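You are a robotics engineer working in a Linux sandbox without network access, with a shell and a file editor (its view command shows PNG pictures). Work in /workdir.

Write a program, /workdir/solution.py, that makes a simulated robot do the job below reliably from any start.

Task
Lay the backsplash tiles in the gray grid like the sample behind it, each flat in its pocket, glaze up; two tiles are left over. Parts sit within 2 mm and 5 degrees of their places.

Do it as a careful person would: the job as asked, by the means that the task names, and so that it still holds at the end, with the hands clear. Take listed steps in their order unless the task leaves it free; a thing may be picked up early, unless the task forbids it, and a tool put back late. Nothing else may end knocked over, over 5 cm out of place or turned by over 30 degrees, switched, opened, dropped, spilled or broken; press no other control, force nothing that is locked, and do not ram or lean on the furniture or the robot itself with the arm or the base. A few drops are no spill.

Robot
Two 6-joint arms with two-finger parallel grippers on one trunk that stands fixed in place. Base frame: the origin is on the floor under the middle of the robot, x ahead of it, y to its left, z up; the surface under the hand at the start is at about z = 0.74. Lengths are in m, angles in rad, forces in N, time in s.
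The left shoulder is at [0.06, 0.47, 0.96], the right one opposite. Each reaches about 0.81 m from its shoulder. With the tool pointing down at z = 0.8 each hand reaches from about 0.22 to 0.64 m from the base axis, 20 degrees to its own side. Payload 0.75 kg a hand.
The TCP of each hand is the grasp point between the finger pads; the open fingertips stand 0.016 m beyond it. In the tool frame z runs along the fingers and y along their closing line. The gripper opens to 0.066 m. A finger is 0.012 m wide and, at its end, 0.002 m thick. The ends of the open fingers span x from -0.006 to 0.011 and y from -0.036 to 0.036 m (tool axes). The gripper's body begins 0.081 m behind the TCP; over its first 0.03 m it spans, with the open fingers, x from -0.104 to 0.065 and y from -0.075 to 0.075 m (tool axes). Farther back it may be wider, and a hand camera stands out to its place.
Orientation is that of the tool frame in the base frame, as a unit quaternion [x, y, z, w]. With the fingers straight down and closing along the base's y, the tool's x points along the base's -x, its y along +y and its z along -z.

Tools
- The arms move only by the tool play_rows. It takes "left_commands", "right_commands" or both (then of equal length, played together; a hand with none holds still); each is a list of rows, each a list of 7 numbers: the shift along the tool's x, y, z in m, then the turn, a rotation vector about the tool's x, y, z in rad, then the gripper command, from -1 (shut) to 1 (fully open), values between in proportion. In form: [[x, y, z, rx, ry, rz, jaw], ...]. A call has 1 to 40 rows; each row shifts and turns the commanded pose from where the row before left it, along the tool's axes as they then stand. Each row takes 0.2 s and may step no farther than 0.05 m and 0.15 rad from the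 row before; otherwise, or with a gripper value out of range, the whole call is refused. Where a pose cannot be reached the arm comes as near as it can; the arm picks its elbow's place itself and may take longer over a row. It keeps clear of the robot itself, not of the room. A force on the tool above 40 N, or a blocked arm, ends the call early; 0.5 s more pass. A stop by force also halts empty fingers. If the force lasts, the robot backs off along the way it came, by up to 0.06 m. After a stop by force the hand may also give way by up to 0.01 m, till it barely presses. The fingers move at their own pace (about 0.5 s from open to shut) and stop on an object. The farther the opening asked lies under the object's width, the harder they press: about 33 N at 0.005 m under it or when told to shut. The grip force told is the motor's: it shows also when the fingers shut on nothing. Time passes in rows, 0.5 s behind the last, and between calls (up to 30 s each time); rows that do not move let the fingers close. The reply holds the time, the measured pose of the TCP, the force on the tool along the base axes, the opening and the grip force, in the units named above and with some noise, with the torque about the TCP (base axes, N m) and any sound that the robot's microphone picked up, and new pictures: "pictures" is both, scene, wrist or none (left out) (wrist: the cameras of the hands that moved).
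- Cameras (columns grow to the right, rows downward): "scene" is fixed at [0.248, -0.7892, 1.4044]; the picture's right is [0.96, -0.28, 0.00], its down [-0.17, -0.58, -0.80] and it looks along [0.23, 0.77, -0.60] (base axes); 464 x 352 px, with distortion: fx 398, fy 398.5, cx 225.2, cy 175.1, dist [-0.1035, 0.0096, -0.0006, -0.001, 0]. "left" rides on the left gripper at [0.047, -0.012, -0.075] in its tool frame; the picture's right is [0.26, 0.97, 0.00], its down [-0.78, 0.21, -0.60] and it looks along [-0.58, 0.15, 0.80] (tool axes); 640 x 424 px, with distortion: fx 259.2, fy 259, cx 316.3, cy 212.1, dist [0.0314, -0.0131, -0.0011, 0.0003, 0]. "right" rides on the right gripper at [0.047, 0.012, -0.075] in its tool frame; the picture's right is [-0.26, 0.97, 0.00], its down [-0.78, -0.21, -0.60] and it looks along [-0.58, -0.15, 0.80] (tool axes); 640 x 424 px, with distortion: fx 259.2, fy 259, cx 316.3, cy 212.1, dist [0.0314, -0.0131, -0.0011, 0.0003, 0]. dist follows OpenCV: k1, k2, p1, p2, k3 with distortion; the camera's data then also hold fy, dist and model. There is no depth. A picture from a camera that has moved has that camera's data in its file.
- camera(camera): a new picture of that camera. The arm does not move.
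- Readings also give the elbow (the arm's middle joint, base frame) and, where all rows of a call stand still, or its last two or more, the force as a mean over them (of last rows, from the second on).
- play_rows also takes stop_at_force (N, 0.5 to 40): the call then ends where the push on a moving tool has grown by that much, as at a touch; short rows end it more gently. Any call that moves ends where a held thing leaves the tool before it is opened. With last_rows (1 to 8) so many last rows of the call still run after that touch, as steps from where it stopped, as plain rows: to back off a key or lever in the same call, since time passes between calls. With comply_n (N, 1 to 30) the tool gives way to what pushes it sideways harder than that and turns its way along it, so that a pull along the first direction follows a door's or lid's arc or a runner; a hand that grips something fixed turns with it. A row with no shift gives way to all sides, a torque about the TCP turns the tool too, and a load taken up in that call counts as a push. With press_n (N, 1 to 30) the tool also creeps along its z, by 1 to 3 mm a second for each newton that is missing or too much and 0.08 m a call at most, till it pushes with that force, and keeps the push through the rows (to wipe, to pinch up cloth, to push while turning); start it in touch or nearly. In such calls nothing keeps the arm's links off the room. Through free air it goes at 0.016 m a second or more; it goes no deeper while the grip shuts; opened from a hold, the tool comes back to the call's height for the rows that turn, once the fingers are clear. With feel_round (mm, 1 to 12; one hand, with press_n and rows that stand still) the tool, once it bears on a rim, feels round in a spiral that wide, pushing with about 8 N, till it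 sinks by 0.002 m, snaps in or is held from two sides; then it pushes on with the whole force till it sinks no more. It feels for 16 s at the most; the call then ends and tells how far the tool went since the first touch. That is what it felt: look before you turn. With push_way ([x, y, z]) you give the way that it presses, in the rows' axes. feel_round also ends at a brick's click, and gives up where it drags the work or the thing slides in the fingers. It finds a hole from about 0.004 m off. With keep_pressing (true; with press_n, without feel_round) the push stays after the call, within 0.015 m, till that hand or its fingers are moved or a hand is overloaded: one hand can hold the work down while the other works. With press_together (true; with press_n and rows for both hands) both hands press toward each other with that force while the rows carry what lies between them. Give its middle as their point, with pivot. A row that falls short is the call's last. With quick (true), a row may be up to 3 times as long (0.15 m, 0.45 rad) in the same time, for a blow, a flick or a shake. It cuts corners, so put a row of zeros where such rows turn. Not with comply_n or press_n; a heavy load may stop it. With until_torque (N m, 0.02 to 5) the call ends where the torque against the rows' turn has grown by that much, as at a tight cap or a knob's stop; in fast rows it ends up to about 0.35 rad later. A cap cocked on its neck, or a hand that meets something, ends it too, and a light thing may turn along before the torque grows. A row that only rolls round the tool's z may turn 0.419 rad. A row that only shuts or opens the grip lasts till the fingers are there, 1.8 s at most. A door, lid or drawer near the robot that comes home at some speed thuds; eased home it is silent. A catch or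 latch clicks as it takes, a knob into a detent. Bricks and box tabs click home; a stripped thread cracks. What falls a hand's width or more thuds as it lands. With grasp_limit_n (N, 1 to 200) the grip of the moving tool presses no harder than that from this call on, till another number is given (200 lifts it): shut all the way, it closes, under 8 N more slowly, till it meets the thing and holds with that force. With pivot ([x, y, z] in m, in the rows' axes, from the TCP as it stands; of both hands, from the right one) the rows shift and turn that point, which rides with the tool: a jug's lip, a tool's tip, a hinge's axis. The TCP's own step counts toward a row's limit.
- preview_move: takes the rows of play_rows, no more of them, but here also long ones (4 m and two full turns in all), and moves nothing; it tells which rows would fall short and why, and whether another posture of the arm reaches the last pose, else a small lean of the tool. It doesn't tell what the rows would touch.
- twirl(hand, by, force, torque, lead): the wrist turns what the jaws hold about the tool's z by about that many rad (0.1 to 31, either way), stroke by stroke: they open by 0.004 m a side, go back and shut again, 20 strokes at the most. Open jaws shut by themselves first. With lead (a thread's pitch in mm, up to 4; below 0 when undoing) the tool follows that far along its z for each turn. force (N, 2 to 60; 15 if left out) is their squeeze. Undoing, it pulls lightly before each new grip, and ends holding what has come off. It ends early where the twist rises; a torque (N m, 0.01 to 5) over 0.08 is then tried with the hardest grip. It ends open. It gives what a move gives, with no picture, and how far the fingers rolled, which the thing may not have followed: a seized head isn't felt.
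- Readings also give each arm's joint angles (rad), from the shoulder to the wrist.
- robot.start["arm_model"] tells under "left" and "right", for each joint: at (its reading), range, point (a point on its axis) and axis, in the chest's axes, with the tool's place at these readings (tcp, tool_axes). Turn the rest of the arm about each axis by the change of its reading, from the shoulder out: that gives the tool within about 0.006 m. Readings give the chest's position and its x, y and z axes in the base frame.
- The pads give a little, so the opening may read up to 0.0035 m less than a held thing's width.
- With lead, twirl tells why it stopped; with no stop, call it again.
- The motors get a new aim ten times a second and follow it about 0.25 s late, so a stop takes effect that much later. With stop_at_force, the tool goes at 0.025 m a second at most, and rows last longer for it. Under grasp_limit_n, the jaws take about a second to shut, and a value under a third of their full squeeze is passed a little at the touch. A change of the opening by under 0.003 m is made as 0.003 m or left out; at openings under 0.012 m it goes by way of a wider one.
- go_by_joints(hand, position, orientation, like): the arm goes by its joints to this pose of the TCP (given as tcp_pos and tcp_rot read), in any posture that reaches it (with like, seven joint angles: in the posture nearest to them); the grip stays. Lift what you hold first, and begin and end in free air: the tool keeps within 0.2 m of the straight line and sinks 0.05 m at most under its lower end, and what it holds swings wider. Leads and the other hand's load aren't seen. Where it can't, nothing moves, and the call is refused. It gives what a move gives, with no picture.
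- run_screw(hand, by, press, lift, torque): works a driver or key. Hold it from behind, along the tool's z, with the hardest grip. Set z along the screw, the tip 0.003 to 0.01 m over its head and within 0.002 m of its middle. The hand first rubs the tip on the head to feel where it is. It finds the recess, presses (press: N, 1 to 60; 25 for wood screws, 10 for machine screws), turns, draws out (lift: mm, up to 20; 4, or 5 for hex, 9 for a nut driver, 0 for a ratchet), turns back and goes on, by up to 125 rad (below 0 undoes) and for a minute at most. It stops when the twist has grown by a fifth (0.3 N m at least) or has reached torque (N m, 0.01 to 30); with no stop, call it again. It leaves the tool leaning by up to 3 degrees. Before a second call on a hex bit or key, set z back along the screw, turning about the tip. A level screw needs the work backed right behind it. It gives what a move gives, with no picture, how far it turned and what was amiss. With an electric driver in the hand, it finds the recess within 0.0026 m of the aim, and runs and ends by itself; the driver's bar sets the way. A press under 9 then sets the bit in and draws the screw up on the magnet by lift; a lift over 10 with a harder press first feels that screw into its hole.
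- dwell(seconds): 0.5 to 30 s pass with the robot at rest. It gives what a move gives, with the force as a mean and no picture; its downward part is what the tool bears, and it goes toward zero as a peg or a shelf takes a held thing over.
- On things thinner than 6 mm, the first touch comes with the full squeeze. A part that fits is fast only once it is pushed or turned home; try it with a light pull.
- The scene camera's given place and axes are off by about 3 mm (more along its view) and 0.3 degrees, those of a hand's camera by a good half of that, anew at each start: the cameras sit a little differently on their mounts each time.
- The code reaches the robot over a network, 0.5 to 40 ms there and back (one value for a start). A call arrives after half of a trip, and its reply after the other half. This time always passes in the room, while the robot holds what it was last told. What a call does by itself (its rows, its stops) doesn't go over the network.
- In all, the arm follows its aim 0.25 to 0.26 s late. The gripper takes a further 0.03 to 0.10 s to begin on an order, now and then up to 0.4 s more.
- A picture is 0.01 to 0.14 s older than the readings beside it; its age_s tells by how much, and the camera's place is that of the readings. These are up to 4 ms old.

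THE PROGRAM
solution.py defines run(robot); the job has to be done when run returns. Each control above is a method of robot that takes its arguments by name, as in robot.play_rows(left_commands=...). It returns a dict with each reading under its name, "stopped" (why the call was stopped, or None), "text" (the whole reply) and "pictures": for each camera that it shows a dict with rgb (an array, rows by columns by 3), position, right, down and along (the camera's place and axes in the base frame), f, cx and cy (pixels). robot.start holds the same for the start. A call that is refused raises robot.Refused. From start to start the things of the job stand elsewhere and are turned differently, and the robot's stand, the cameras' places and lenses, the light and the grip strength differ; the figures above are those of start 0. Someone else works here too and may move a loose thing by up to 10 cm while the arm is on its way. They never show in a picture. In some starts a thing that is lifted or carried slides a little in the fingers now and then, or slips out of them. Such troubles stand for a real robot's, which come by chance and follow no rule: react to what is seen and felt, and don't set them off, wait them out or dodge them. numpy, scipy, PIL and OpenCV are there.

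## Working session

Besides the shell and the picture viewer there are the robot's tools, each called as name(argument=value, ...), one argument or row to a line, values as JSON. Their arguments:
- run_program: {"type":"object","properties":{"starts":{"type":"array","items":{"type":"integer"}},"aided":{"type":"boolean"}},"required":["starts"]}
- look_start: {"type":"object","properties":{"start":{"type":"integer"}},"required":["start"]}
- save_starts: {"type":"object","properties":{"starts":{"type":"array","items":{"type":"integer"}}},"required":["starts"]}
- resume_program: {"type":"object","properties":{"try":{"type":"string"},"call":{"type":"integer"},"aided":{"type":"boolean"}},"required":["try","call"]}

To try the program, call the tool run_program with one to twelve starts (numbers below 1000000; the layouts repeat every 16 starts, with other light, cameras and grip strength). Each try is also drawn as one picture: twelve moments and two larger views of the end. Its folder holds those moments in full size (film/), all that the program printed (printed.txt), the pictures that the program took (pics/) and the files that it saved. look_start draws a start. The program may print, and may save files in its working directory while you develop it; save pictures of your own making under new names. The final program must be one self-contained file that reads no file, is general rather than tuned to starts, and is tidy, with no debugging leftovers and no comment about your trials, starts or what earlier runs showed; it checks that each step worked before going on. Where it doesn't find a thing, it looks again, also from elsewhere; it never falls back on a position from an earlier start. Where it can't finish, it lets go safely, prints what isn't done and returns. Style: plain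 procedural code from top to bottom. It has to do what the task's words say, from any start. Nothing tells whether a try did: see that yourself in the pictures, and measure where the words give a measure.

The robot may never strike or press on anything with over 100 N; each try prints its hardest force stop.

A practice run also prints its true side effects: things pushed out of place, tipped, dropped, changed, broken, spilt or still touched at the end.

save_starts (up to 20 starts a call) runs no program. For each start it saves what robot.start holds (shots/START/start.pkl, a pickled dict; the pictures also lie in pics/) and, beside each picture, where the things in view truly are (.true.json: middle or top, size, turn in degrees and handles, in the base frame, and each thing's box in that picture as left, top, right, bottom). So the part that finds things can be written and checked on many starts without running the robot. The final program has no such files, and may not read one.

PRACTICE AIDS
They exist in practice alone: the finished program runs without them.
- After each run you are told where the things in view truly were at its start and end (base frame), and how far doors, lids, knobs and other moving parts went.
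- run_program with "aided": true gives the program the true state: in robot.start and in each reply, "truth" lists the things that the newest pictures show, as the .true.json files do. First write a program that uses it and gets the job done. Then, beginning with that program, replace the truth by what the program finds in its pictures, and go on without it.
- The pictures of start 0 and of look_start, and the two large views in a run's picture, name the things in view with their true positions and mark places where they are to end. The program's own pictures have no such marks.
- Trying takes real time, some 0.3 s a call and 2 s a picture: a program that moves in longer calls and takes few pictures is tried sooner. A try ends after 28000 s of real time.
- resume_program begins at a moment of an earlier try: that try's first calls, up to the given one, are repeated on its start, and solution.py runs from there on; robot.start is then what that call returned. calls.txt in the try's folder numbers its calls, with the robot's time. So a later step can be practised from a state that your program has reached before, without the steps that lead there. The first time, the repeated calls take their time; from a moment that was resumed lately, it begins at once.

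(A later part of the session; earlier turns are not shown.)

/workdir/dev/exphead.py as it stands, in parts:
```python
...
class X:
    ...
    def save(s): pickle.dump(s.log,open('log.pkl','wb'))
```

```bash
cd /workdir && cat src/f_work.py
```

```text
# ---------------------------------------------------------------- taking a tile
def nearest_frame(T, half, wanted):
    """The frame of a tile at T that is turned most like the wanted one."""
    period = np.pi / 2 if np.isclose(half[0], half[1]) else np.pi
    return T @ pose(rz(period * np.round(wrap(yaw_of(wanted) - yaw_of(T)) / period)))


def well_seen(fit):
    return fit["share"] > 0.6 and fit["sides"][::2].max() > 0.3 and fit["sides"][1::2].max() > 0.2


def vantage(job, way, skip):
    """A tool pose above a grip, from where the camera sees the tile well and from another side than at the grip."""
    arm, frame, boxes = way["arm"], way["frame"], obstacles(job, skip)
    outline = carry(frame, tile_edges(np.ones(3), way["half"] + 0.004)[0])

    def slant(T):
        eye = (T @ arm["mount"])[:3, 3] - frame[:3, 3]
        return eye[:2] / eye[2]

    def worth(T):
        q = joints_for(arm, T)
        sight = sample(arm["lens"]["free"], project(arm["lens"], carry(inv(T @ arm["mount"]), outline))) > 5
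        fine = reachable(q) and abs(q - way["q"]).max() < 1 and headroom(boxes, carry(T, hand_points(OPEN))) > 0.01
        apart = np.linalg.norm(slant(T) - slant(raised(frame, 0.012) @ way["grip"]))
        return 5 * fine + 2 * min(sight.mean(), 0.8) + min(0.45, apart)

    return max((pose(p=rz(yaw_of(frame)) @ [ahead, aside, 0.04]) @ frame @ way["grip"]
                for ahead in (0, -0.025, 0.03, 0.055) for aside in (0, -0.045, 0.045)), key=worth)


def sight_tile(job, tile, way):
    """Look at a loose tile from two places, ending right above the grip. Returns its frame, or None."""
    arm, half, was = way["arm"], way["half"], tile["pose"]
    lean = [0.02 if tile["astray"] else 0.005] * 2
    first = look_from(job, arm, vantage(job, way, tile))
    if first is None:
        return None
    seen = any(tile is other for other in note_tiles(job, first))
    frame = nearest_frame(tile["pose"] @ inv(was) @ way["frame"], half, way["frame"])
    spread = [0.002, 0.002, 0.002, *lean, 0.02] if tile["astray"] else [0.005, 0.005, 0.002, *lean, 0.05]
    fit = fit_tile([first], frame, half, spread, search=8 if seen else 12 if tile["astray"] else 24)
    trace("first", seen, round(fit["share"], 2), fit["sides"], untwist(inv(way["frame"]) @ fit["pose"]) * 1000)  #dbg
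    moved = untwist(inv(way["frame"]) @ fit["pose"])
    tile["lost"] = not seen and not well_seen(fit)
    if not well_seen(fit) or np.linalg.norm(moved[:2]) > 0.015 or abs(moved[5]) > 0.15:
        return None
    above = raised(fit["pose"], way["frame"][2, 3] - fit["pose"][2, 3] + 0.014) @ way["grip"]
    room = headroom(near_things(job, tile, 0.004), carry(above, both_fingers(FINGER_END, OPEN)))
    if not follow(job, arm, straight(arm, raised(above, max(0, 0.008 - room)))):
        return None
    fit = fit_tile([first, look(job, arm)], fit["pose"], half, [0.002, 0.002, 0.003, *lean, 0.02], search=12)
    trace("second", round(fit["share"], 2), fit["sides"], untwist(inv(way["frame"]) @ fit["pose"]) * 1000)  #dbg
    return fit["pose"] if well_seen(fit) else None


def take(job, tile, way):
    """Close the fingers on a loose tile. Returns whether they hold it."""
    arm, part, frame = way["arm"], inv(way["grip"]), sight_tile(job, tile, way)
    if frame is None:
        return False
    set_opening(job, arm, way["width"] + way["gap"], rest=2 if way["hemmed"] else 0)
    height, slope = 0.006 if way["hemmed"] else 0.0015, slope_down(arm, part)
    above = frame @ pose(p=(*(0.4 * height * slope), height))
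    if not (follow(job, arm, straight(arm, raised(above, 0.0015) @ way["grip"]))
            and settle(job, arm, part, above, np.array([0.0015, min(0.001, way["gap"] / 6), 0.0015, 0.015, 0.03, 0.02]), slope)):
        return False
    sink(job, arm, part, frame[2, 3])
    trace("down", way["gap"], miss(arm, inv(way["grip"]), frame) * 1000)  #dbg
    if miss(arm, part, frame)[2] < -0.0025:
        return False
    relax(job, arm)
    set_opening(job, arm, 0, rest=4)
    trace("shut", arm["width"], arm["squeeze"], miss(arm, inv(way["grip"]), frame) * 1000)  #dbg
    grasp = squared(inv(tool_at(arm)) @ frame)
    arm["held"] = dict(tile=tile, half=way["half"], grasp=grasp, part=grasp)
    arm["load"] = 2200 * THICK * 4 * way["half"].prod()
    return gripped(arm)


def squared(part):
    """A held tile's frame in the tool's as the pads leave it: amid the fingers and square to them."""
    turn = np.arctan2(part[2, 0], part[0, 0])
    return pose(ry(-turn) @ np.diag([1.0, -1, -1]), part[:3, 3] * [1, 0, 1])


def gripped(arm):
    return abs(arm["width"] + 0.0012 - 2 * arm["held"]["half"][1]) < 0.003


def let_go(job, arm, gap):
    """Open the fingers this much wider than the tile, and note it as lying right under where it was held."""
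    held = arm["held"]
    upright = pose(rz(np.pi / 2 * (held["half"][0] < held["half"][1])))
    held["tile"].update(pose=on_table(tool_at(arm) @ held["part"] @ upright, FLOOR), weight=0, astray=False)
    relax(job, arm)
    arm["held"], arm["load"] = None, 0.0
    set_opening(job, arm, 2 * held["half"][1] + gap, rest=3)


def see_held(arm, view):
    """Measure anew how the tile sits in the fingers: first as it was taken, then as if it had slid."""
    held, tool = arm["held"], tool_at(arm, view["q"])
    for x, z, pitch, search in ((0.0015, 0.0008, 0.01, 8), (0.005, 0.003, 0.15, 36)):
        fit = fit_tile([view], tool @ held["grasp"], held["half"], [x, 0.0003, z, 0.005, pitch, 0.005], search=search)
        trace("held", round(fit["share"], 2), fit["sides"], untwist(inv(tool @ held["grasp"]) @ fit["pose"]) * 1000)  #dbg
        if fit["share"] > 0.7 and fit["sides"][::2].max() > 0.5:
            held["part"] = inv(tool) @ fit["pose"]
            if search > 8:
                held["grasp"] = squared(held["part"])
            return True
    return False


def set_down(job, arm, frame):
    """Put the held tile on the table at this place. Returns whether it lies there."""
    held = arm["held"]
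    if not (travel(job, arm, raised(frame, CARRY - TABLE) @ inv(held["part"])) and gripped(arm)):
        return False
    see_held(arm, look(job, arm))
    follow(job, arm, straight(arm, raised(frame, 0.006) @ inv(held["part"])))
    sink(job, arm, held["part"], FLOOR)
    trace("set down", miss(arm, held["part"], frame) * 1000)  #dbg
    if miss(arm, held["part"], frame)[2] < -0.007 or not gripped(arm):
        return False
    let_go(job, arm, 0.014)
    held["tile"]["stops"] += 1
    return True


def empty_hand(job, arm):
    """After a step has failed: put down what the hand still holds, or note that it has lost it."""
    held = arm["held"]
    if not held:
        return
    places = [flat(x, y, yaw, FLOOR) for x, y, _ in free_spots(job, held["tile"]) for yaw in np.arange(0, 6.28, np.pi / 6)]
    boxes, tried = obstacles(job), []
    for frame in places:
        if not gripped(arm) or len(tried) > 3:
            break
        q = can_stand(arm, boxes, frame @ inv(held["part"]), OPEN, tips=False, margin=2)
        if q is not None and all(np.linalg.norm(frame[:2, 3] - spot) > 0.08 for spot in tried):
            tried.append(frame[:2, 3])
            if set_down(job, arm, frame):
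                return
    let_go(job, arm, 0.002)
    held["tile"].update(lost=True, fell=True)
    follow(job, arm, straight(arm, raised(tool_at(arm), 0.012)), learn=0)


def shift_tile(job, tile):
    """Bring a tile to where it is easier to handle, in a skew grip if need be. A far one is drawn nearer, barely lifted."""
    for way in easiest(takes(job, tile, rough=True), 1):
        trace("shift", way["arm"]["hand"], way["cost"], way["gap"])  #dbg
        arm, boxes = way["arm"], obstacles(job, tile)
        inward = (shoulder(arm["hand"]) - tile["pose"][:3, 3]) * [1, 1, 0]
        shifts = [rz(turn) @ inward * length / np.linalg.norm(inward)
                  for length in (0.07, 0.04) for turn in (0, 0.4, -0.4, 0.8, -0.8)]
        ring = tile["pose"][:3, 3] + disc(np.linalg.norm(tile["half"])) - [0, 0, 0.005]
        shift = next((shift for shift in shifts if headroom(boxes, ring + shift) > 0), shifts[5])
        take(job, tile, way)
        if arm["held"] and not tile["astray"] and tile["pose"][0, 3] > 0.52:
            end = pose(p=shift) @ tool_at(arm)
            route = straight(arm, raised(tool_at(arm), 0.004))
            route += straight(arm, raised(end, 0.004), route[-1], 0.008)
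            follow(job, arm, route + straight(arm, end, route[-1]), 0.012)
            trace("dragged", arm["width"], shift)  #dbg
            let_go(job, arm, 0.02)
            tile["lost"] = True
        empty_hand(job, arm)


# ---------------------------------------------------------------- laying a tile
def see_grid(job, view, covers=(), guess=None):
    """Measure the grid anew in a near view: about the guess, about its last place, then farther round.

    Returns its pose, or None."""
    eye = inv(view["pose"])
    covers = [(eye @ T, half) for T, half in [*covers, *((tile["pose"], tile["half"]) for tile in loose(job))]]

    def starts():
        if guess is not None:
            yield guess, 0.0015, 0.004, 12
        yield job["grid"], 0.004, 0.012, 26
        found = find_grid(job, view, job["grid"], 0.13, 48, covers)
        trace("grid searched", found and (found["count"], round(found["share"], 2)))  #dbg
        if found:
            yield on_table(view["pose"] @ found["pose"], FLOOR), 0.002, 0.006, 14

    for start, shift, turn, search in starts():
        fit = fit_grid(view, eye @ start, [shift, shift, shift * 0.6, 0.003, 0.003, turn], (2, 1.5, 1.5), laid(job), covers, search)
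        trace("grid", search, fit["count"], round(fit["share"], 2), round(fit["least"], 2), untwist(inv(start) @ view["pose"] @ fit["pose"]) * 1000)  #dbg
        if fit["count"] >= 24 and (fit["least"] > 0.62 or fit["share"] > 0.82):
            job["grid"] = on_table(view["pose"] @ fit["pose"], FLOOR)
            return view["pose"] @ fit["pose"]
    return None


def seek_grid(job, arm):
    """Look for the grid from farther off."""
    for spec in GRID_VIEWS:
        view = look_at(job, arm, *job["grid"][:2, 3], *spec)
        fit = view and find_grid(job, view, job["grid"], 0.16, 180)
        if fit:
            job["grid"] = on_table(view["pose"] @ fit["pose"], FLOOR)
            return True
    return False


def sight_pocket(job, arm, guess=None):
    """Look at the held tile and at the grid under it. Returns the grid's pose, or None."""
    view = look(job, arm)
    if not (gripped(arm) and see_held(arm, view)):
        return None
    return see_grid(job, view, [(tool_at(arm, view["q"]) @ arm["held"]["part"], arm["held"]["half"])], guess)


def hover(job, arm, in_grid):
    """Carry the held tile till it is seen to hang over its pocket. Returns the grid's pose, or None."""
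    for _ in range(3):
        tool = job["grid"] @ in_grid @ inv(arm["held"]["part"])
        if can_stand(arm, obstacles(job), tool, 2 * arm["held"]["half"][1], tips=False, margin=0.3) is None:
            return None
        if not travel(job, arm, raised(tool, 0.022)):
            return None
        grid = sight_pocket(job, arm)
        if grid is None or np.linalg.norm(miss(arm, arm["held"]["part"], grid @ in_grid)[:2]) < 0.012:
            return grid
    return None


def offside(arm, frame):
    """How far the held tile's lower corners stand beside those of this frame, and its middle above it."""
    points = corners(arm["held"]["half"])
    off = carry(inv(frame) @ tool_at(arm) @ arm["held"]["part"], points) - points
    return abs(off[:, :2]).max(), off[:, 2].mean()


def lower(job, arm, in_grid, rest):
    """Line the held tile up with its pocket by sight and lower it between the ribs, to this height above the floor.

    Returns whether it is where it drops into place when let go."""
    under, allowed = pose(p=(0, 0, -THICK)), np.array([0.00035, 0.00035, 0.0012, 0.015, 0.02, 0.0004 / arm["held"]["half"].max()])
    grid, high = hover(job, arm, in_grid), True
    for n in range(6):
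        if grid is None or not gripped(arm):
            return False
        part, target = arm["held"]["part"] @ under, grid @ in_grid @ under
        slope = slope_down(arm, part)
        above = pose(p=(*(0.0028 * slope), 0.0075))
        if high:
            follow(job, arm, straight(arm, raised(target, 0.016) @ inv(part)))
            settle(job, arm, part, raised(target, 0.016), np.array([0.0008, 0.0008, 0.002, 0.03, 0.03, 0.015]), tries=5)
        follow(job, arm, straight(arm, target @ above @ inv(part)), learn=0)
        settle(job, arm, part, target @ above, 2.5 * allowed, slope, 3)
        grid = sight_pocket(job, arm, grid) if gripped(arm) else None
        if grid is None:
            return False
        part, target = arm["held"]["part"] @ under, grid @ in_grid @ under
        high = offside(arm, grid @ in_grid)[1] > THICK - 0.0015
        if high or not settle(job, arm, part, target @ above, allowed, slope, 10) and n < 2:
            trace("again", high, miss(arm, part, target) * 1000)  #dbg
            continue
        trace("over", n, rest, miss(arm, part, target) * 1000, slope, arm["q"], true_offset(job, arm["held"]["tile"]))  #dbg
        sink(job, arm, part, target[2, 3] + rest)
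        if 0.003 < offside(arm, grid @ in_grid)[1] < 0.0038:
            sink(job, arm, part, target[2, 3] + 0.001)
        aside, height = offside(arm, grid @ in_grid)
        trace("landed" if height < 0.003 and aside < 0.0018 else "blocked", miss(arm, part, target) * 1000, round(aside * 1000, 1), true_offset(job, arm["held"]["tile"]))  #dbg
        if height < 0.003 and aside < 0.0018:
            return gripped(arm)
        grid = sight_pocket(job, arm, grid)
        if grid is not None:
            aside, height = offside(arm, grid @ in_grid)
            trace("seen", round(aside * 1000, 1), round(height * 1000, 1), true_offset(job, arm["held"]["tile"]))  #dbg
            if height < 0.0062 and aside < 0.0009 + 0.00015 * n:
                return True
    return False


def lay(job, tile, way):
    """Put the held tile into its pocket and let go."""
    arm, crowded = way["arm"], crowding(job, way)
    tile["approaches"].append(approach(job, way))
    if not lower(job, arm, inv(job["grid"]) @ way["frame"], 0.0018 if crowded else 0.001):
        return
    let_go(job, arm, 0.0016 if crowded else 0.005)
    trace("released", crowded, arm["width"], true_offset(job, tile))  #dbg
    tile["laid"] = True
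    follow(job, arm, straight(arm, raised(tool_at(arm), 0.012)), learn=0)


def reach_over(job, arm, in_grid, grip, opening):
    """Bring the empty hand over a frame on the grid, by sight. Returns that frame in the room, or None."""
    set_opening(job, arm, opening, rest=0)
    if not (make_way(job, arm) and travel(job, arm, raised(job["grid"] @ in_grid, 0.03) @ grip)):
        return None
    grid = see_grid(job, look(job, arm))
    if grid is None or np.linalg.norm(miss(arm, inv(grip), grid @ in_grid)[:2]) > 0.012:
< truncated lines 302-393 >
...ers(half, 0))[:, 2].max() > 0.0028
    return home["sides"].min() > 0.3 and home["share"] > max(0.68, free["share"] - (0.08 if risen else 0.25)) and colour < 0.6


def check(job, tile):
    """Look at a laid tile, and at the other unchecked ones that show beside it. Returns whether it is seated."""
    views = [] if tile["checked"] else near_views(job, (job["grid"] @ seat(tile["pocket"])[0])[:3, 3], 0.16)
    for other in job["tiles"]:
        if other["laid"] and not other["checked"] and len(views) > 1:
            other["checked"] = is_seated(job, views, other)
    return tile["checked"]


def strays(job, views, tile, spot):
    """Where a tile may lie near a spot, likeliest first: on the table, on the grid, on other tiles, or against them."""
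    known = [(job["grid"] @ seat(k)[0])[:3, 3] for k in laid(job)]
    known += [other["pose"][:3, 3] for other in loose(job, tile) if not other["lost"]]
    found = []
    for T in likely_places(views, tile, spot, 12):
        fit = fit_tile(views, T, tile["half"], [0.003, 0.003, 0.004, 0.2, 0.2, 0.08], (6, 5, 4, 3, 2, 2, 2))
        middle, colour = fit["pose"][:3, 3], off_colour(views, fit["pose"], tile)
        trace("stray?", round(fit["share"], 2), fit["sides"], round(colour, 2), untwist(inv(job["grid"]) @ fit["pose"]) * 1000)  #dbg
        if (fit["share"] > 0.65 and fit["sides"].min() > 0.2 and colour < 0.5
                and middle[2] > FLOOR + (THICK - 0.001 if over_board(job, middle) else -0.004)
                and all(np.linalg.norm(middle - other) > 0.008 for other in known)):
            found.append((fit["share"] - 0.4 * colour, fit["pose"]))
    return [T for _, T in sorted(found, key=lambda entry: -entry[0])]


def on_edge(job, views, tile, spot):
    """Where the top of a narrow tile may be that stands on its edge near a spot, likeliest first."""
    tops, boxes = [], near_things(job, tile, 0)
    for T in strays(job, views, dict(tile, half=np.array([tile["half"][0], GLAZED / 2])), spot):
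        top = on_table(T, (FLOOR if over_board(job, T[:3, 3]) else TABLE) + PITCH - GROUT)
        if abs(T[2, 3] - top[2, 3]) < 0.004 and headroom(boxes, top[None, :3, 3] - [0, 0, 0.018]) > 0:
            tops.append(top)
    return tops


def find_near(job, tile, spot):
    """Look for a lost tile round a spot. Returns whether it is found, be it in its pocket after all."""
    views = near_views(job, spot, 0.18)
    for view in views:
        note_tiles(job, view)
    if not tile["lost"] or len(views) < 2:
        return not tile["lost"]
    seated = is_seated(job, views, tile)
    if not seated:
        places = strays(job, views, tile, spot)
        if not places and tile["fell"]:
            places = strays(job, views, dict(tile, looks=BARE), spot)
        if not places and tile["fell"] and tile["half"][1] < PITCH / 2:
            places = on_edge(job, views, tile, spot)
            tile["standing"] = bool(places)
        trace_stray(job, views, tile, spot, places[0] if places else None)  #dbg
        if not places:
            return False
        tile["pose"] = places[0]
        _, aside, height = out_of_pocket(job, tile)
        seated = aside < 0.0013 and height < 0.0026
    tile.update(lost=False, astray=not seated, laid=seated, checked=seated)
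    return True


def find_again(job, tile):
    """Look for a tile that is not where it was: round that place first, then all over the table and the grid."""
    hand = "left" if tile["pose"][1, 3] > 0 else "right"
    return (find_near(job, tile, tile["pose"][:3, 3]) or search_table(job, lambda: not tile["lost"], hand)
            or any(find_near(job, tile, carry(job["grid"], np.array([x, 0, 0]))) for x in (-0.06, 0.06)))


# ---------------------------------------------------------------- turning a fallen tile glaze up
def tan_of(job, tile):
    """How much more like the bare back than its own glaze a tile's top looks, and from how much on it is the back."""
    way = (BARE + TAN - tile["looks"]) / np.linalg.norm(BARE + TAN - tile["looks"])
    seen = top_looks(near_views(job, tile["pose"][:3, 3], 0.16), tile["pose"], tile["half"])
    trace("tan", tile["looks"], np.array(seen).tolist(), true_pose(job, tile))  #dbg
    return ((np.median(seen or [tile["looks"]], 0) - tile["looks"]) @ way,
            max(0.2 if tile["laid"] else 0.07, (BARE - tile["looks"]) @ way / 2, tile["doubt"]))


def tipped(T, half):
    """A tile's frame when it is stood on its front end at the place where it lay."""
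    return on_table(T, TABLE + half[0]) @ pose(ry(np.pi / 2), (THICK / 2, 0, 0))


def stand_up(job, tile, T, size, margin):
    """A way to take a tile at T by its rear end and to stand it on its front end, with room for it to fall on. Or None."""
    places, sizes = obstacles(job, tile)
    boxes = places, sizes + 0.002 * (margin - 1)
    for frame, half in sorted(quarter_turns(T, size), key=lambda turned: turned[1][0]):
        grip, width = grip_pose(half, 0.7, back=1, depth=0.006), 2 * half[1]
        if headroom(boxes, carry(frame, disc(np.linalg.norm(half) + 0.01 * margin) + [half[0], 0, -0.005])) < 0:
            continue
        for arm in job["arms"].values():
            ends = [can_stand(arm, boxes, end @ grip, width + 0.01 * margin, margin=margin) for end in (frame, tipped(frame, half))]
            if ends[0] is not None and ends[1] is not None and all(
                    reachable(q, margin) for q in straight(arm, raised(tipped(frame, half), 0.015) @ grip, ends[0])):
                return dict(arm=arm, frame=frame, half=half, grip=grip, q=ends[0], width=width, gap=0.014, hemmed=0)
    return None


def turning_place(job, tile):
    """A way to take a tile and a place to set it down where it can be stood up, or None."""
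    boxes, firsts = obstacles(job, tile), takes(job, tile)
    firsts = [way for arm in job["arms"].values() for way in easiest([way for way in firsts if way["arm"] is arm], 4)]
    for x, y, _ in free_spots(job, tile):
        for T in (flat(x, y, yaw, FLOOR) for yaw in np.arange(0, 6.28, np.pi / 6)):
            first = next((way for way in firsts
                          if can_stand(way["arm"], boxes, T @ way["grip"], way["width"] + 0.014, margin=2) is not None), None)
            if first and stand_up(job, tile, T, first["half"], 3):
                return first, T
    return None


def topple(job, top):
    """Push over a tile that stands on an edge, toward the x of its top's frame, with the shut fingers."""
    boxes, places = obstacles(job), [top @ pose(p=(x, 0, z)) for x, z in ((-0.026, 0.025), (-0.026, 0), (0.012, 0), (0.012, 0.025))]
    for tilt in TILTS[1:]:
        for turn in np.arange(0, 6.28, np.pi / 6):
            grip = pose(rz(turn)) @ grip_pose(np.zeros(2), tilt, depth=0.006)
            for arm in job["arms"].values():
                if all(can_stand(arm, boxes, place @ grip, 0, False, 2) is not None for place in places):
                    trace("topple", arm["hand"], tilt, turn)  #dbg
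                    return (set_opening(job, arm, 0, rest=0) and make_way(job, arm) and travel(job, arm, places[0] @ grip)
                            and all(follow(job, arm, straight(arm, place @ grip), 0.01) for place in places[1:]))
    return False


def turn_over(job, tile, way):
    """Stand a tile on its end, then push it over onto the face that was up."""
    arm, half = way["arm"], way["half"]
    if take(job, tile, way):
        part, top = arm["held"]["part"], on_table(way["frame"], TABLE + 2 * half[0])
        upright = tipped(top, half) @ inv(part)
        route = straight(arm, raised(tool_at(arm), 2 * half[0] + 0.01))
        route += straight(arm, raised(upright, 0.015), route[-1])
        if follow(job, arm, route, 0.015) and follow(job, arm, straight(arm, raised(upright, 0.004))) and gripped(arm):
            sink(job, arm, inv(upright) @ top, top[2, 3] - 0.001)
            top = on_table(tool_at(arm) @ inv(upright) @ top, top[2, 3])
            trace("stood", miss(arm, part, tipped(top, half)) * 1000)  #dbg
            let_go(job, arm, 0.016)
            tile.update(pose=on_table(top, FLOOR) @ pose(p=(half[0], 0, 0)), lost=True)
            if follow(job, arm, straight(arm, raised(tool_at(arm), 0.035)), 0.01):
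                topple(job, top)
    empty_hand(job, arm)


def face_up(job, tile):
    """See whether a tile that has fallen lies glaze up; if not, do the next step toward that.

    Cream glaze is much like the back. So once it is turned, a tile is turned again only if it looks no better."""
    if tile["standing"]:
        boxes, ring = obstacles(job, tile), disc(tile["half"][0] + 0.005) + [0.025, 0, -0.018]
        sides = [tile["pose"] @ pose(rz(turn)) for turn in (np.pi / 2, -np.pi / 2)]
        topple(job, max(sides, key=lambda side: headroom(boxes, carry(side, ring))))
        tile.update(standing=False, lost=True)
        return False
    tan, limit = tan_of(job, tile)
    trace("face", round(tan, 3), round(limit, 3))  #dbg
    if tan < limit:
        tile["fell"] = False
        return True
    tile.update(astray=tile["astray"] or tile["laid"], laid=False, checked=False)
    distrust(job, tile["pose"], tile["half"])
    way = not tile["astray"] and stand_up(job, tile, tile["pose"], tile["half"], 1)
    move = not way and turning_place(job, tile)
    if way:
        turn_over(job, tile, way)
        tile["doubt"] = min(0.7 * tan, 0.2)
    elif move:
        if take(job, tile, move[0]):
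            set_down(job, move[0]["arm"], move[1])
        empty_hand(job, move[0]["arm"])
    elif tile["waits"]:
        shift_tile(job, tile)
    tile.update(lost=tile["lost"] or tile["astray"], waits=tile["waits"] or not (way or move))
    return False


# ---------------------------------------------------------------- drawing the grid within reach
SLIDES = 8              # at the most


def hardest_pocket(job, grid, enough=9):
    """The cost of the best grip at the worst empty pocket, were the grid there. It looks no further than enough."""
    worst, empty = 0, [(grid @ seat(k)[0], seat(k)[1]) for k in range(len(POCKETS)) if k not in laid(job)]
    for T, half in sorted(empty, key=lambda pocket: -pocket[0][0, 3]):
        if worst < enough:
            worst = max(worst, min((way["cost"] for way in grips(dict(job, grid=grid), T, half, None)), default=9))
    return worst


def slid(grid, move):
    return flat(*(grid[:2, 3] + move[:2]), yaw_of(grid) + move[2], FLOOR)


def move_between(first, second):
    return np.r_[second[:2, 3] - first[:2, 3], wrap(yaw_of(second) - yaw_of(first))]


def wanted_move(job):
    """The shift (x, y) and turn of the grid that best brings its empty pockets within reach. None if it may stay.

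    All moves together stay under 5 cm, unless a pocket can't be reached at all. A turn helps where the wrists
    would have to roll beyond their stops. Coming near a tile costs a little, meeting one more, a tall thing most."""
    boxes, best = [part[:-1] for part in obstacles(job)], (hardest_pocket(job, job["grid"]), None)
    tight, wide = (tile_edges(np.ones(3), BOARD + margin)[0] - [0, 0, 0.005] for margin in (0, 0.014))
    for length in (0.02, 0.032, 0.042, 0.07, 0.1):
        for turn in (0, -0.22, 0.22, -0.36, 0.36):
            for bearing in np.radians([180, 158, 202, 135, 225, 100, 260]):
                move = np.array([length * np.cos(bearing), length * np.sin(bearing), turn]) - job["drawn"]
                far, goal = np.linalg.norm(move[:2]), slid(job["grid"], move)
                swept = np.vstack([carry(slid(job["grid"], part * move), tight) for part in (0.25, 0.5, 0.75, 1)])
                cost = (0.45 + 20 * far + 3.5 * abs(move[2]) + 3.5 * (length > 0.05)
                        - 300 * min(0, headroom(boxes, swept)) + 0.4 * (headroom(boxes, carry(goal, wide)) < 0))
                if far > max(0.012, 0.08 * abs(move[2])) and cost < best[0]:
                    cost += hardest_pocket(job, goal, best[0] - cost)
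                    best = (cost, move) if cost < best[0] else best
    return best[1]


def pinch_for(job, move):
    """The hand, the rib between empty pockets and the grip on it by which the grid follows this move best, or None."""
    boxes, ways, far = obstacles(job), [], np.linalg.norm(move[:2])
    toward, around = np.r_[move[:2] / far, 0], np.array([[x, y, 0] for x in (-0.016, 0.014) for y in (-0.013, 0.013)])
    for point, along in zip(*rib_points([0.5])):
        lever = job["grid"][:3, :3] @ point
        cost = 3 * abs(np.cross(lever, toward)[2] - 0.005 * move[2] / far) - lever @ toward
        for turn in (0, np.pi):
            rib = pose(rz(np.arctan2(along[1], along[0]) + turn), point)
            if np.isin(owners_at(carry(rib, around)), laid(job)).any():
                continue
            for arm in job["arms"].values():
                for tilt in TILTS:
                    grip = grip_pose(np.zeros(2), tilt, depth=0)
                    ends = [can_stand(arm, boxes, slid(job["grid"], part * move) @ rib @ grip, 0.016, False, 2) for part in (0, 1)]
                    if ends[0] is not None and ends[1] is not None and abs(ends[0] - ends[1]).max() < 1.5:
                        ways.append((cost + 0.2 * tilt ** 2, arm, rib, grip))
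    return min(ways, key=lambda way: way[0])[1:] if ways else None


def slide_grid(job, move, arm, rib, grip):
    """Pinch a rib, slide the grid by it, let go, and see where the grid has got to."""
    frame = reach_over(job, arm, rib, grip, 0.016)
    if frame is None:
        return
    settle(job, arm, inv(grip), raised(frame, 0.005), np.array([0.002, 0.001, 0.002, 0.03, 0.03, 0.03]))
    sink(job, arm, inv(grip), frame[2, 3] - 0.0005)
    relax(job, arm)
    set_opening(job, arm, 0, rest=4)
    trace("pinched", arm["width"], miss(arm, inv(grip), frame) * 1000, move, arm["hand"], rib[:2, 3])  #dbg
    before, hold, ahead = job["grid"], inv(job["grid"]) @ tool_at(arm), move
    for _ in range(2):
        if 0.001 < arm["width"] < 0.004:
            follow(job, arm, straight(arm, slid(before, ahead) @ hold, step=0.006), 0.006, learn=0)
            job["grid"] = on_table(tool_at(arm) @ inv(hold), FLOOR)
            ahead = ahead + np.clip(move - move_between(before, job["grid"]), -0.02, 0.02)
            trace("pulled", arm["width"], move_between(before, job["grid"]) * 1000)  #dbg
    relax(job, arm)
    set_opening(job, arm, 0.012, rest=4)
    felt = move_between(before, job["grid"])
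    seek_grid(job, arm)
    seen = move_between(before, job["grid"])
    job["drawn"] += seen if np.linalg.norm((seen - felt)[:2]) < 0.025 else felt
    trace("drawn", job["drawn"] * 1000, seen * 1000)  #dbg


def draw_grid_near(job):
    """While some pockets are hard to reach, slide the grid to where they are easier."""
    while job["slides"] < SLIDES:
        move = wanted_move(job)
        pinch = None if move is None else pinch_for(job, move)
        if pinch is None:
            return
        job["slides"] += 1
        slide_grid(job, move, *pinch)
```

```bash
cd /workdir && cat src/g_run.py src/e_survey.py; ls runs/030_start132/pics | head -120
```

```text
# ---------------------------------------------------------------- the job
TRIES = 12              # steps that one tile is given


def advance(job, tile):
    """Do the next step that brings this tile toward its pocket."""
    if tile["lost"] and not find_again(job, tile):
        tile["tries"] += 3
        return
    if tile["fell"] and not face_up(job, tile) or tile["laid"]:
        return
    _, aside, height = out_of_pocket(job, tile)
    if tile["astray"] and aside < 0.006 and height < 0.0065 and tile["nudges"] < 3:
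        distrust(job, tile["pose"], tile["half"])
        nudge(job, tile)
        tile.update(lost=True, nudges=tile["nudges"] + 1)
        return
    tile["nudges"] = 0
    draw_grid_near(job)
    seconds = lays(job, tile)
    if not seconds:
        return
    plan = plan_move(job, tile, seconds)
    trace("=====", true_name(job, tile), tile["astray"], plan and (plan[0]["arm"]["hand"], plan[0]["half"], round(plan[0]["hemmed"], 1), round(plan[0]["cost"], 1), round(plan[1]["cost"], 1), plan[2]))  #dbg
    if not (tile["waits"] or tile["astray"]) and (plan is None or plan[0]["hemmed"]):
        tile["waits"] = True
        return
    distrust(job, tile["pose"], tile["half"])
    if plan is None:
        shift_tile(job, tile)
        tile["lost"] = tile["lost"] or tile["astray"]
        return
    first, second, direct = plan
    taken = take(job, tile, first)
    tile["lost"] = tile["lost"] or tile["astray"] and not taken
    if taken and direct:
        distrust(job, second["frame"], second["half"])
        lay(job, tile, second)
    elif taken:
        set_down(job, first["arm"], second["frame"])
    empty_hand(job, first["arm"])
    if taken and direct and not tile["laid"] and not tile["lost"]:
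        seek_grid(job, first["arm"])


def urgency(tile):
    """Strays and checks come first, then the inner pockets, while the fingers have room round them."""
    column, row, width, height = POCKETS[tile["pocket"]]
    outer = (column == 0) + (row == 0) + (column + width == 8) + (row + height == 4)
    return not (tile["lost"] or tile["astray"]), not tile["laid"], tile["waits"], tile["tries"] // 4, outer, width * height


def attempt(job, step, *what):
    """Do a step. Where the robot refuses it or a measurement breaks down, put down what the hands hold and go on."""
    try:
        return step(job, *what)
    except (job["robot"].Refused, ValueError, IndexError, cv2.error) as trouble:
        print("A step was given up:", trouble)
        trace("EXCEPTION", __import__("traceback").format_exc())  #dbg
        for arm in job["arms"].values():
            if step is not empty_hand:
                attempt(job, empty_hand, arm)
        return None


def lay_tiles(job):
    """Work till each tile has been seen seated in its pocket or has used up its steps."""
    while True:
        left = [tile for tile in job["wanted"] if not tile["checked"] and (tile["laid"] or tile["tries"] < TRIES)]
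        if not left:
            return
        tile = min(left, key=urgency)
        if not tile["laid"]:
            tile["tries"] += 1
            attempt(job, advance, tile)
        if tile["laid"] and not attempt(job, check, tile):
            middle, half = seat(tile["pocket"])
            tile.update(laid=False, lost=True, pose=job["grid"] @ middle @ pose(rz(np.pi / 2 * (half[0] < half[1]))))


def run(robot):
    # The places of grid and sample given here only tell where to begin looking.
    job = dict(robot=robot, arms={hand: new_arm(robot.start, hand) for hand in SIDE}, sightings=[], places=[], views=[],
               grid=flat(0.48, 0, 0, FLOOR), sample=flat(0.68, -0.05, -np.pi / 2, TABLE), glazes={}, tiles=[], wanted=[],
               trays=[], slides=0, drawn=np.zeros(3))
    take_readings(job, robot.start)
    if attempt(job, survey):
        lay_tiles(job)
        # Look the finished mosaic over once more, and mend what has shifted.
        for tile in job["wanted"]:
            tile["checked"] = False
        lay_tiles(job)
    for arm in job["arms"].values():
        attempt(job, park, arm)
    for k, (column, row, _, _) in enumerate(POCKETS):
        if k not in laid(job):
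            print(f"Not done: no tile is seated in the pocket that begins in row {row + 1}, column {column + 1} of the grid.")
    if len(laid(job)) == len(POCKETS):
        print("All", len(POCKETS), "tiles are laid and were seen flat in their pockets.")


# ---------------------------------------------------------------- getting to know the scene
# Where a hand looks from, for the left one: heading, tilt, distance.
GRID_VIEWS = [(-0.8, 0.45, 0.32), (-0.9, 0.15, 0.24), (-1.6, 0.6, 0.22), (-2.2, 0.1, 0.26), (-0.2, 0.1, 0.28),
              (0.0, 0.7, 0.24), (0.7, 0.35, 0.24)]
# The same for the table, with the spot (x, y) that it looks at.
TABLE_VIEWS = [(0.62, 0.22, -0.6, 0.6, 0.27), (0.45, 0.2, -0.9, 0.4, 0.28), (0.54, 0.36, -0.5, 0.45, 0.28),
               (0.68, 0.34, -0.4, 0.75, 0.25)]
MORE_VIEWS = [(0.38, 0.36, -1.2, 0.2, 0.25), (0.35, 0.05, -1.2, 0.3, 0.25),
              (0.58, 0.08, -1.0, 0.6, 0.25), (0.5, 0.25, 0.6, 0.3, 0.22), (0.74, 0.18, -0.8, 0.85, 0.3)]


def viewpoint(arm, x, y, heading, tilt, distance):
    """The tool pose from which the camera sees a spot on the table between the fingers."""
    R, eye = leaning(heading * SIDE[arm["hand"]], tilt), arm["mount"][:3, 3]
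    ray = [0.02, 0, 0.016] - eye
    return pose(R, [x, y, FLOOR] - R @ (eye + distance * ray / np.linalg.norm(ray)))


def can_look(arm, boxes, T, room=0.02):
    return (reachable(joints_for(arm, T), 2) and (T[:3, 3] - HAND * T[:3, 2])[0] > 0.2
            and headroom(boxes, carry(T, hand_points(OPEN))) > room)


def look_from(job, arm, T):
    arm["jaw"] = 1.0
    return look(job, arm) if make_way(job, arm) and travel(job, arm, T) else None


def look_at(job, arm, x, y, heading, tilt, distance, room=0.02):
    """A picture of a spot on the table, from as near to the wanted viewpoint as the arm gets. None if it can't."""
    T, boxes = viewpoint(arm, x, y, heading, tilt, distance), obstacles(job)
    inward = (shoulder(arm["hand"]) - T[:3, 3]) * [1, 1, 0]
    for part in np.arange(0, 0.4, 0.04):
        if can_look(arm, boxes, pose(p=part * inward) @ T, room):
            return look_from(job, arm, pose(p=part * inward) @ T)
    return None


def unlike(tile, new):
    """How much two sightings differ in colour. A tile that has fallen may show its back."""
    a, b = tile["tint"], new["tint"]
    top = min(np.linalg.norm(tile["looks"] - new["looks"]), 0.1 + np.linalg.norm(BARE - new["looks"]) if tile["fell"] else 9)
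    return top + (np.linalg.norm(a[:2] / a[2] - b[:2] / b[2]) if a[2] * b[2] else 0.1)


def note_tiles(job, view):
    """Update the list of loose tiles from a view. Returns those that it shows."""
    boards = [(T, BOARD) for T in [*job["places"], job["grid"], mosaic_of(job["sample"])]]
    found, seen = [new for new in loose_tiles(view) if not hidden(view["pose"][:3, 3], new["pose"][None, :3, 3], boards)[0]], []
    for near in (True, False):
        for new in [new for new in found if "tile" not in new]:
            alike = [tile for tile in loose(job) if np.allclose(tile["half"], new["half"])
                     and not any(tile is other for other in seen)]
            if near:
                alike = [tile for tile in alike if np.linalg.norm(tile["pose"][:2, 3] - new["pose"][:2, 3]) < 0.02]
            else:
                alike = [tile for tile in alike if unlike(tile, new) < 0.6 and (tile["lost"] or is_gone(view, tile))]
            if alike:
                tile = new["tile"] = min(alike, key=lambda tile: unlike(tile, new) - 0.06 * tile["lost"])
                if not near or tile["lost"] or new["weight"] > 0.6 * tile["weight"] and not tile["astray"]:
                    tile.update(pose=new["pose"], weight=new["weight"], lost=False, astray=False)
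                if not tile["fell"]:
                    tile["samples"].append(new["looks"])
                    tile.update(looks=np.median(tile["samples"], 0), tint=tile["tint"] + new["tint"])
                seen.append(tile)
            elif not near and not job["wanted"]:
                seen.append(dict(new, samples=[new["looks"]], pocket=None, laid=False, checked=False, lost=False, astray=False,
                                 fell=False, standing=False, doubt=0, waits=False, stops=0, nudges=0, tries=0, approaches=[]))
                job["tiles"].append(seen[-1])
    if not job["wanted"]:
        job["tiles"] = [tile for tile in job["tiles"] if any(tile is other for other in seen) or not is_gone(view, tile)]
    return seen


def is_gone(view, tile):
    """Whether the view shows bare table where the tile was."""
    colour, table = glaze_colour(view, tile["pose"], tile["half"]), table_colour(view)
    near = np.linalg.norm(view["pose"][:2, 3] - tile["pose"][:2, 3]) < 0.25
    return near and colour is not None and table is not None and np.linalg.norm(hues(colour) - hues(table)) < 0.09


def first_sight(job):
    """Find the grid, and the sample if it shows, in the pictures that the hands take where they start."""
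    for hand in ("right", "left"):
        arm = job["arms"][hand]
        view = arm["lens"] = look(job, arm)
        mount = fit_mount([view], arm["nominal"])
        if mount is not None:
            arm["mount"] = arm["camera"] = mount
        view["pose"] = camera_at(arm, view["q"])
        fit = find_grid(job, view, job["grid"], *((0.08, 16) if job["places"] else (0.25, 180)))
        if fit:
            job["places"] = job["places"] or [on_table(view["pose"] @ fit["pose"], FLOOR)]
            note_sighting(job, arm, view, fit)
            calibrate(job)
            note_sample(job, dict(view, pose=job["grid"] @ inv(fit["pose"])))
    for arm in job["arms"].values():
        set_aim(job, arm, aim_for(arm, arm["q"], np.zeros(6)))


def note_sample(job, view):
    fit = find_sample(view, job["sample"])
    trace("sample", fit and (fit["count"], round(fit["share"], 2), fit["stand"][:2, 3], round(yaw_of(fit["stand"]), 2)))  #dbg
    if fit:
        job["sample"] = fit["stand"]
        for k, seen in sample_colours(view, fit["pose"]).items():
            job["glazes"].setdefault(k, []).append(seen)


def study(job, arm):
    """Look at the grid and the table from many sides: this calibrates the arm and finds the tiles on its side."""
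    side, views, count = SIDE[arm["hand"]], [], 0
    for spec in GRID_VIEWS + TABLE_VIEWS:
        spot = (job["grid"][0, 3], job["grid"][1, 3], *spec) if len(spec) == 3 else (spec[0], spec[1] * side, *spec[2:])
        view = look_at(job, arm, *spot, room=0.02 if count > 2 else 0.04)
        if view is None:
            continue
        views.append(view)
        fit = job["places"] and find_grid(job, view, job["grid"], 0.06, 12)
        if not fit and len(spec) == 3:
            fit = find_grid(job, view, job["grid"], 0.2, 180)
        trace("study", spec, fit and (fit["count"], round(fit["share"], 2)))  #dbg
        if fit:
            place = on_table(view["pose"] @ fit["pose"], FLOOR)
            if not job["places"] or np.linalg.norm(place[:2, 3] - job["grid"][:2, 3]) > (0.015 if count > 2 else 0.04):
                job["places"].append(place)
            note_sighting(job, arm, view, fit)
            count += 1
            if count < 4:
                calibrate(job)
    mount = fit_mount(views, arm["nominal"]) if views else None
    if count < 3 or mount is None:
        return False
    arm["mount"] = mount
    misfit = calibrate(job)
    trace("calibrated", misfit, np.degrees(arm["offsets"]), untwist(inv(arm["mount"]) @ arm["camera"]) * 1000)  #dbg
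    job["views"] += views
    for view in job["views"]:
        view["pose"] = camera_at(view["arm"], view["q"])
    return np.median(misfit) < 6


def read_sample(job):
    """Place the sample and read its colours, till each of its tiles is seen and most are seen twice and not washed out."""
    for hand, aside, distance in (("left", 0, 0.3), ("right", 0, 0.3), ("right", -0.1, 0.2), ("left", 0.1, 0.2),
                                  ("left", -0.1, 0.35)):
        view = look_at(job, job["arms"][hand], job["sample"][0, 3] + 0.04, job["sample"][1, 3] + aside, -0.35, 0.9, distance)
        if view is not None:
            note_sample(job, view)
        readings = [job["glazes"].get(k, []) for k in range(len(POCKETS))]
        if all(readings) and np.median([len(reading) for reading in readings]) > 1 \
                and sum(all(washed for _, washed in reading) for reading in readings) < 3:
            break
    return all(readings)


def side_hues(job, tile):
    """The hues of a tile's sides, after a nearer look at them if they have hardly been seen."""
    x, y = tile["pose"][:2, 3]
    for heading in (-0.6, 0.2, -1.4):
        if tile["tint"][2] < 3:
            view = look_at(job, job["arms"]["left" if y > 0 else "right"], x, y, heading, 0.9, 0.19)
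            if view is not None:
                note_tiles(job, view)
    return tile["tint"][:2] / tile["tint"][2] if tile["tint"][2] else tile["looks"][:2]


def match_tiles(job):
    """Give each pocket the tile of its shape that looks most like the sample's."""
    tiles = job["tiles"]
    glazes = np.array([np.median([seen for seen, washed in readings if not washed] or [seen for seen, _ in readings], 0)
                       for _, readings in sorted(job["glazes"].items())])
    cost = np.array([[np.linalg.norm(glaze - tile["looks"]) if np.allclose(np.sort(seat(k)[1]), np.sort(tile["half"])) else 9
                      for tile in tiles] for k, glaze in enumerate(glazes)]).reshape(len(POCKETS), -1)
    for k, glaze in enumerate(glazes):
        # Between near colours, such as cream and white, it tells on which side of their mean each one lies.
        rivals = np.flatnonzero(cost[k] < min(cost[k].min(initial=1), 0.3) + 0.2)
        lean = glaze[:2] - glazes[np.linalg.norm(glazes - glaze, axis=1) < 0.25, :2].mean(0)
        if len(rivals) > 1 and np.linalg.norm(lean) > 0.015:
            seen = np.array([side_hues(job, tiles[n]) for n in rivals])
            cost[k, rivals] = cost[k].min() - (seen - seen.mean(0)) @ lean / np.linalg.norm(lean)
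            trace("rivals", k, lean, seen.tolist(), [true_name(job, tiles[n]) for n in rivals])  #dbg
    for k, n in zip(*linear_sum_assignment(cost)):
        trace("match", k, glazes[k], tiles[n]["looks"], round(cost[k, n], 2), tiles[n]["pose"][:2, 3], true_name(job, tiles[n]))  #dbg
        if cost[k, n] < (0.75 if len(tiles) < len(POCKETS) + SPARE else 1.5):
            tiles[n]["pocket"] = k
            job["wanted"].append(tiles[n])


def search_table(job, done, first):
    """Look over the table from more places, with this hand first, till done() holds."""
    for hand in sorted(SIDE, key=lambda hand: hand != first):
        for x, y, *how in MORE_VIEWS + TABLE_VIEWS:
            if done():
                return True
            view = look_at(job, job["arms"][hand], x, y * SIDE[hand], *how)
            if view is not None:
                note_tiles(job, view)
    return done()


def survey(job):
    """Find the grid, the sample and the tiles. Returns whether the work can begin."""
    first_sight(job)
    for hand in ("right", "left"):
        if not study(job, job["arms"][hand]) and not study(job, job["arms"][hand]):
            print("The", hand, "hand could not measure the grid.")
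            return False
    if not read_sample(job):
        print("The sample could not be read.")
        return False
    job["trays"] = find_trays(job["views"])
    trace("trays", [(T[:2, 3], round(np.degrees(yaw_of(T))), half) for T, half in job["trays"]])  #dbg
    for view in job["views"]:
        note_tiles(job, view)
    fewer = "left" if 2 * sum(tile["pose"][1, 3] > job["grid"][1, 3] for tile in job["tiles"]) <= len(job["tiles"]) else "right"
    search_table(job, lambda: len(job["tiles"]) >= len(POCKETS) + SPARE, fewer)
    match_tiles(job)
    job.update(views=[], places=[])
    return True
000_left.json
000_left.png
000_right.json
000_right.png
000_scene.json
000_scene.png
001_right.json
001_right.png
002_left.json
002_left.png
012_right.json
012_right.png
016_right.json
016_right.png
020_right.json
020_right.png
024_right.json
024_right.png
028_right.json
028_right.png
032_right.json
032_right.png
036_right.json
036_right.png
042_right.json
042_right.png
045_right.json
045_right.png
049_right.json
049_right.png
053_right.json
053_right.png
060_left.json
060_left.png
064_left.json
064_left.png
068_left.json
068_left.png
072_left.json
072_left.png
076_left.json
076_left.png
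081_left.json
081_left.png
085_left.json
085_left.png
088_left.json
088_left.png
092_left.json
092_left.png
097_left.json
097_left.png
106_right.json
106_right.png
109_right.json
109_right.png
113_right.json
113_right.png
128_right.json
128_right.png
134_right.json
134_right.png
136_right.json
136_right.png
144_right.json
144_right.png
151_right.json
151_right.png
161_right.json
161_right.png
164_right.json
164_right.png
171_left.json
171_left.png
176_left.json
176_left.png
178_left.json
178_left.png
187_left.json
187_left.png
200_right.json
200_right.png
202_right.json
202_right.png
210_right.json
210_right.png
218_right.json
218_right.png
227_right.json
227_right.png
231_right.json
231_right.png
236_left.json
236_left.png
243_right.json
243_right.png
245_right.json
245_right.png
253_right.json
253_right.png
257_right.json
257_right.png
276_right.json
276_right.png
279_right.json
279_right.png
286_left.json
286_left.png
291_left.json
291_left.png
293_left.json
293_left.png
302_left.json
302_left.png
315_right.json
315_right.png
317_right.json
317_right.png
328_right.json
328_right.png
```

```bash
cd /workdir && python - <<'E'
from PIL import Image, ImageDraw
import glob
names=['085_left','088_left','097_left','106_right','109_right','113_right','128_right','134_right','136_right']
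W,H=640,424
im=Image.new('RGB',(W*3,H*3))
for i,n in enumerate(names):
    a=Image.open(f'runs/030_start132/pics/{n}.png').convert('RGB')
    ImageDraw.Draw(a).text((5,5),n,fill=(255,0,0))
    im.paste(a,((i%3)*W,(i//3)*H))
im=im.resize((1600,1060))
im.save('/tmp/m132.png')
E
sed -n 1,12p runs/030_start132/calls.txt; ls runs/030_start132/film
```

```text
1 0.8 s play_rows
2 5.3 s play_rows
3 6.5 s go_by_joints
4 7.2 s go_by_joints
5 15.2 s play_rows
6 15.9 s go_by_joints
7 23.6 s play_rows
8 24.4 s go_by_joints
9 25.1 s play_rows
10 28.0 s play_rows
11 28.7 s go_by_joints
12 29.5 s play_rows
00_0s.png
01_39s.png
02_94s.png
03_137s.png
04_244s.png
05_353s.png
06_557s.png
07_772s.png
08_954s.png
09_1122s.png
10_1385s.png
11_1560s.png
```

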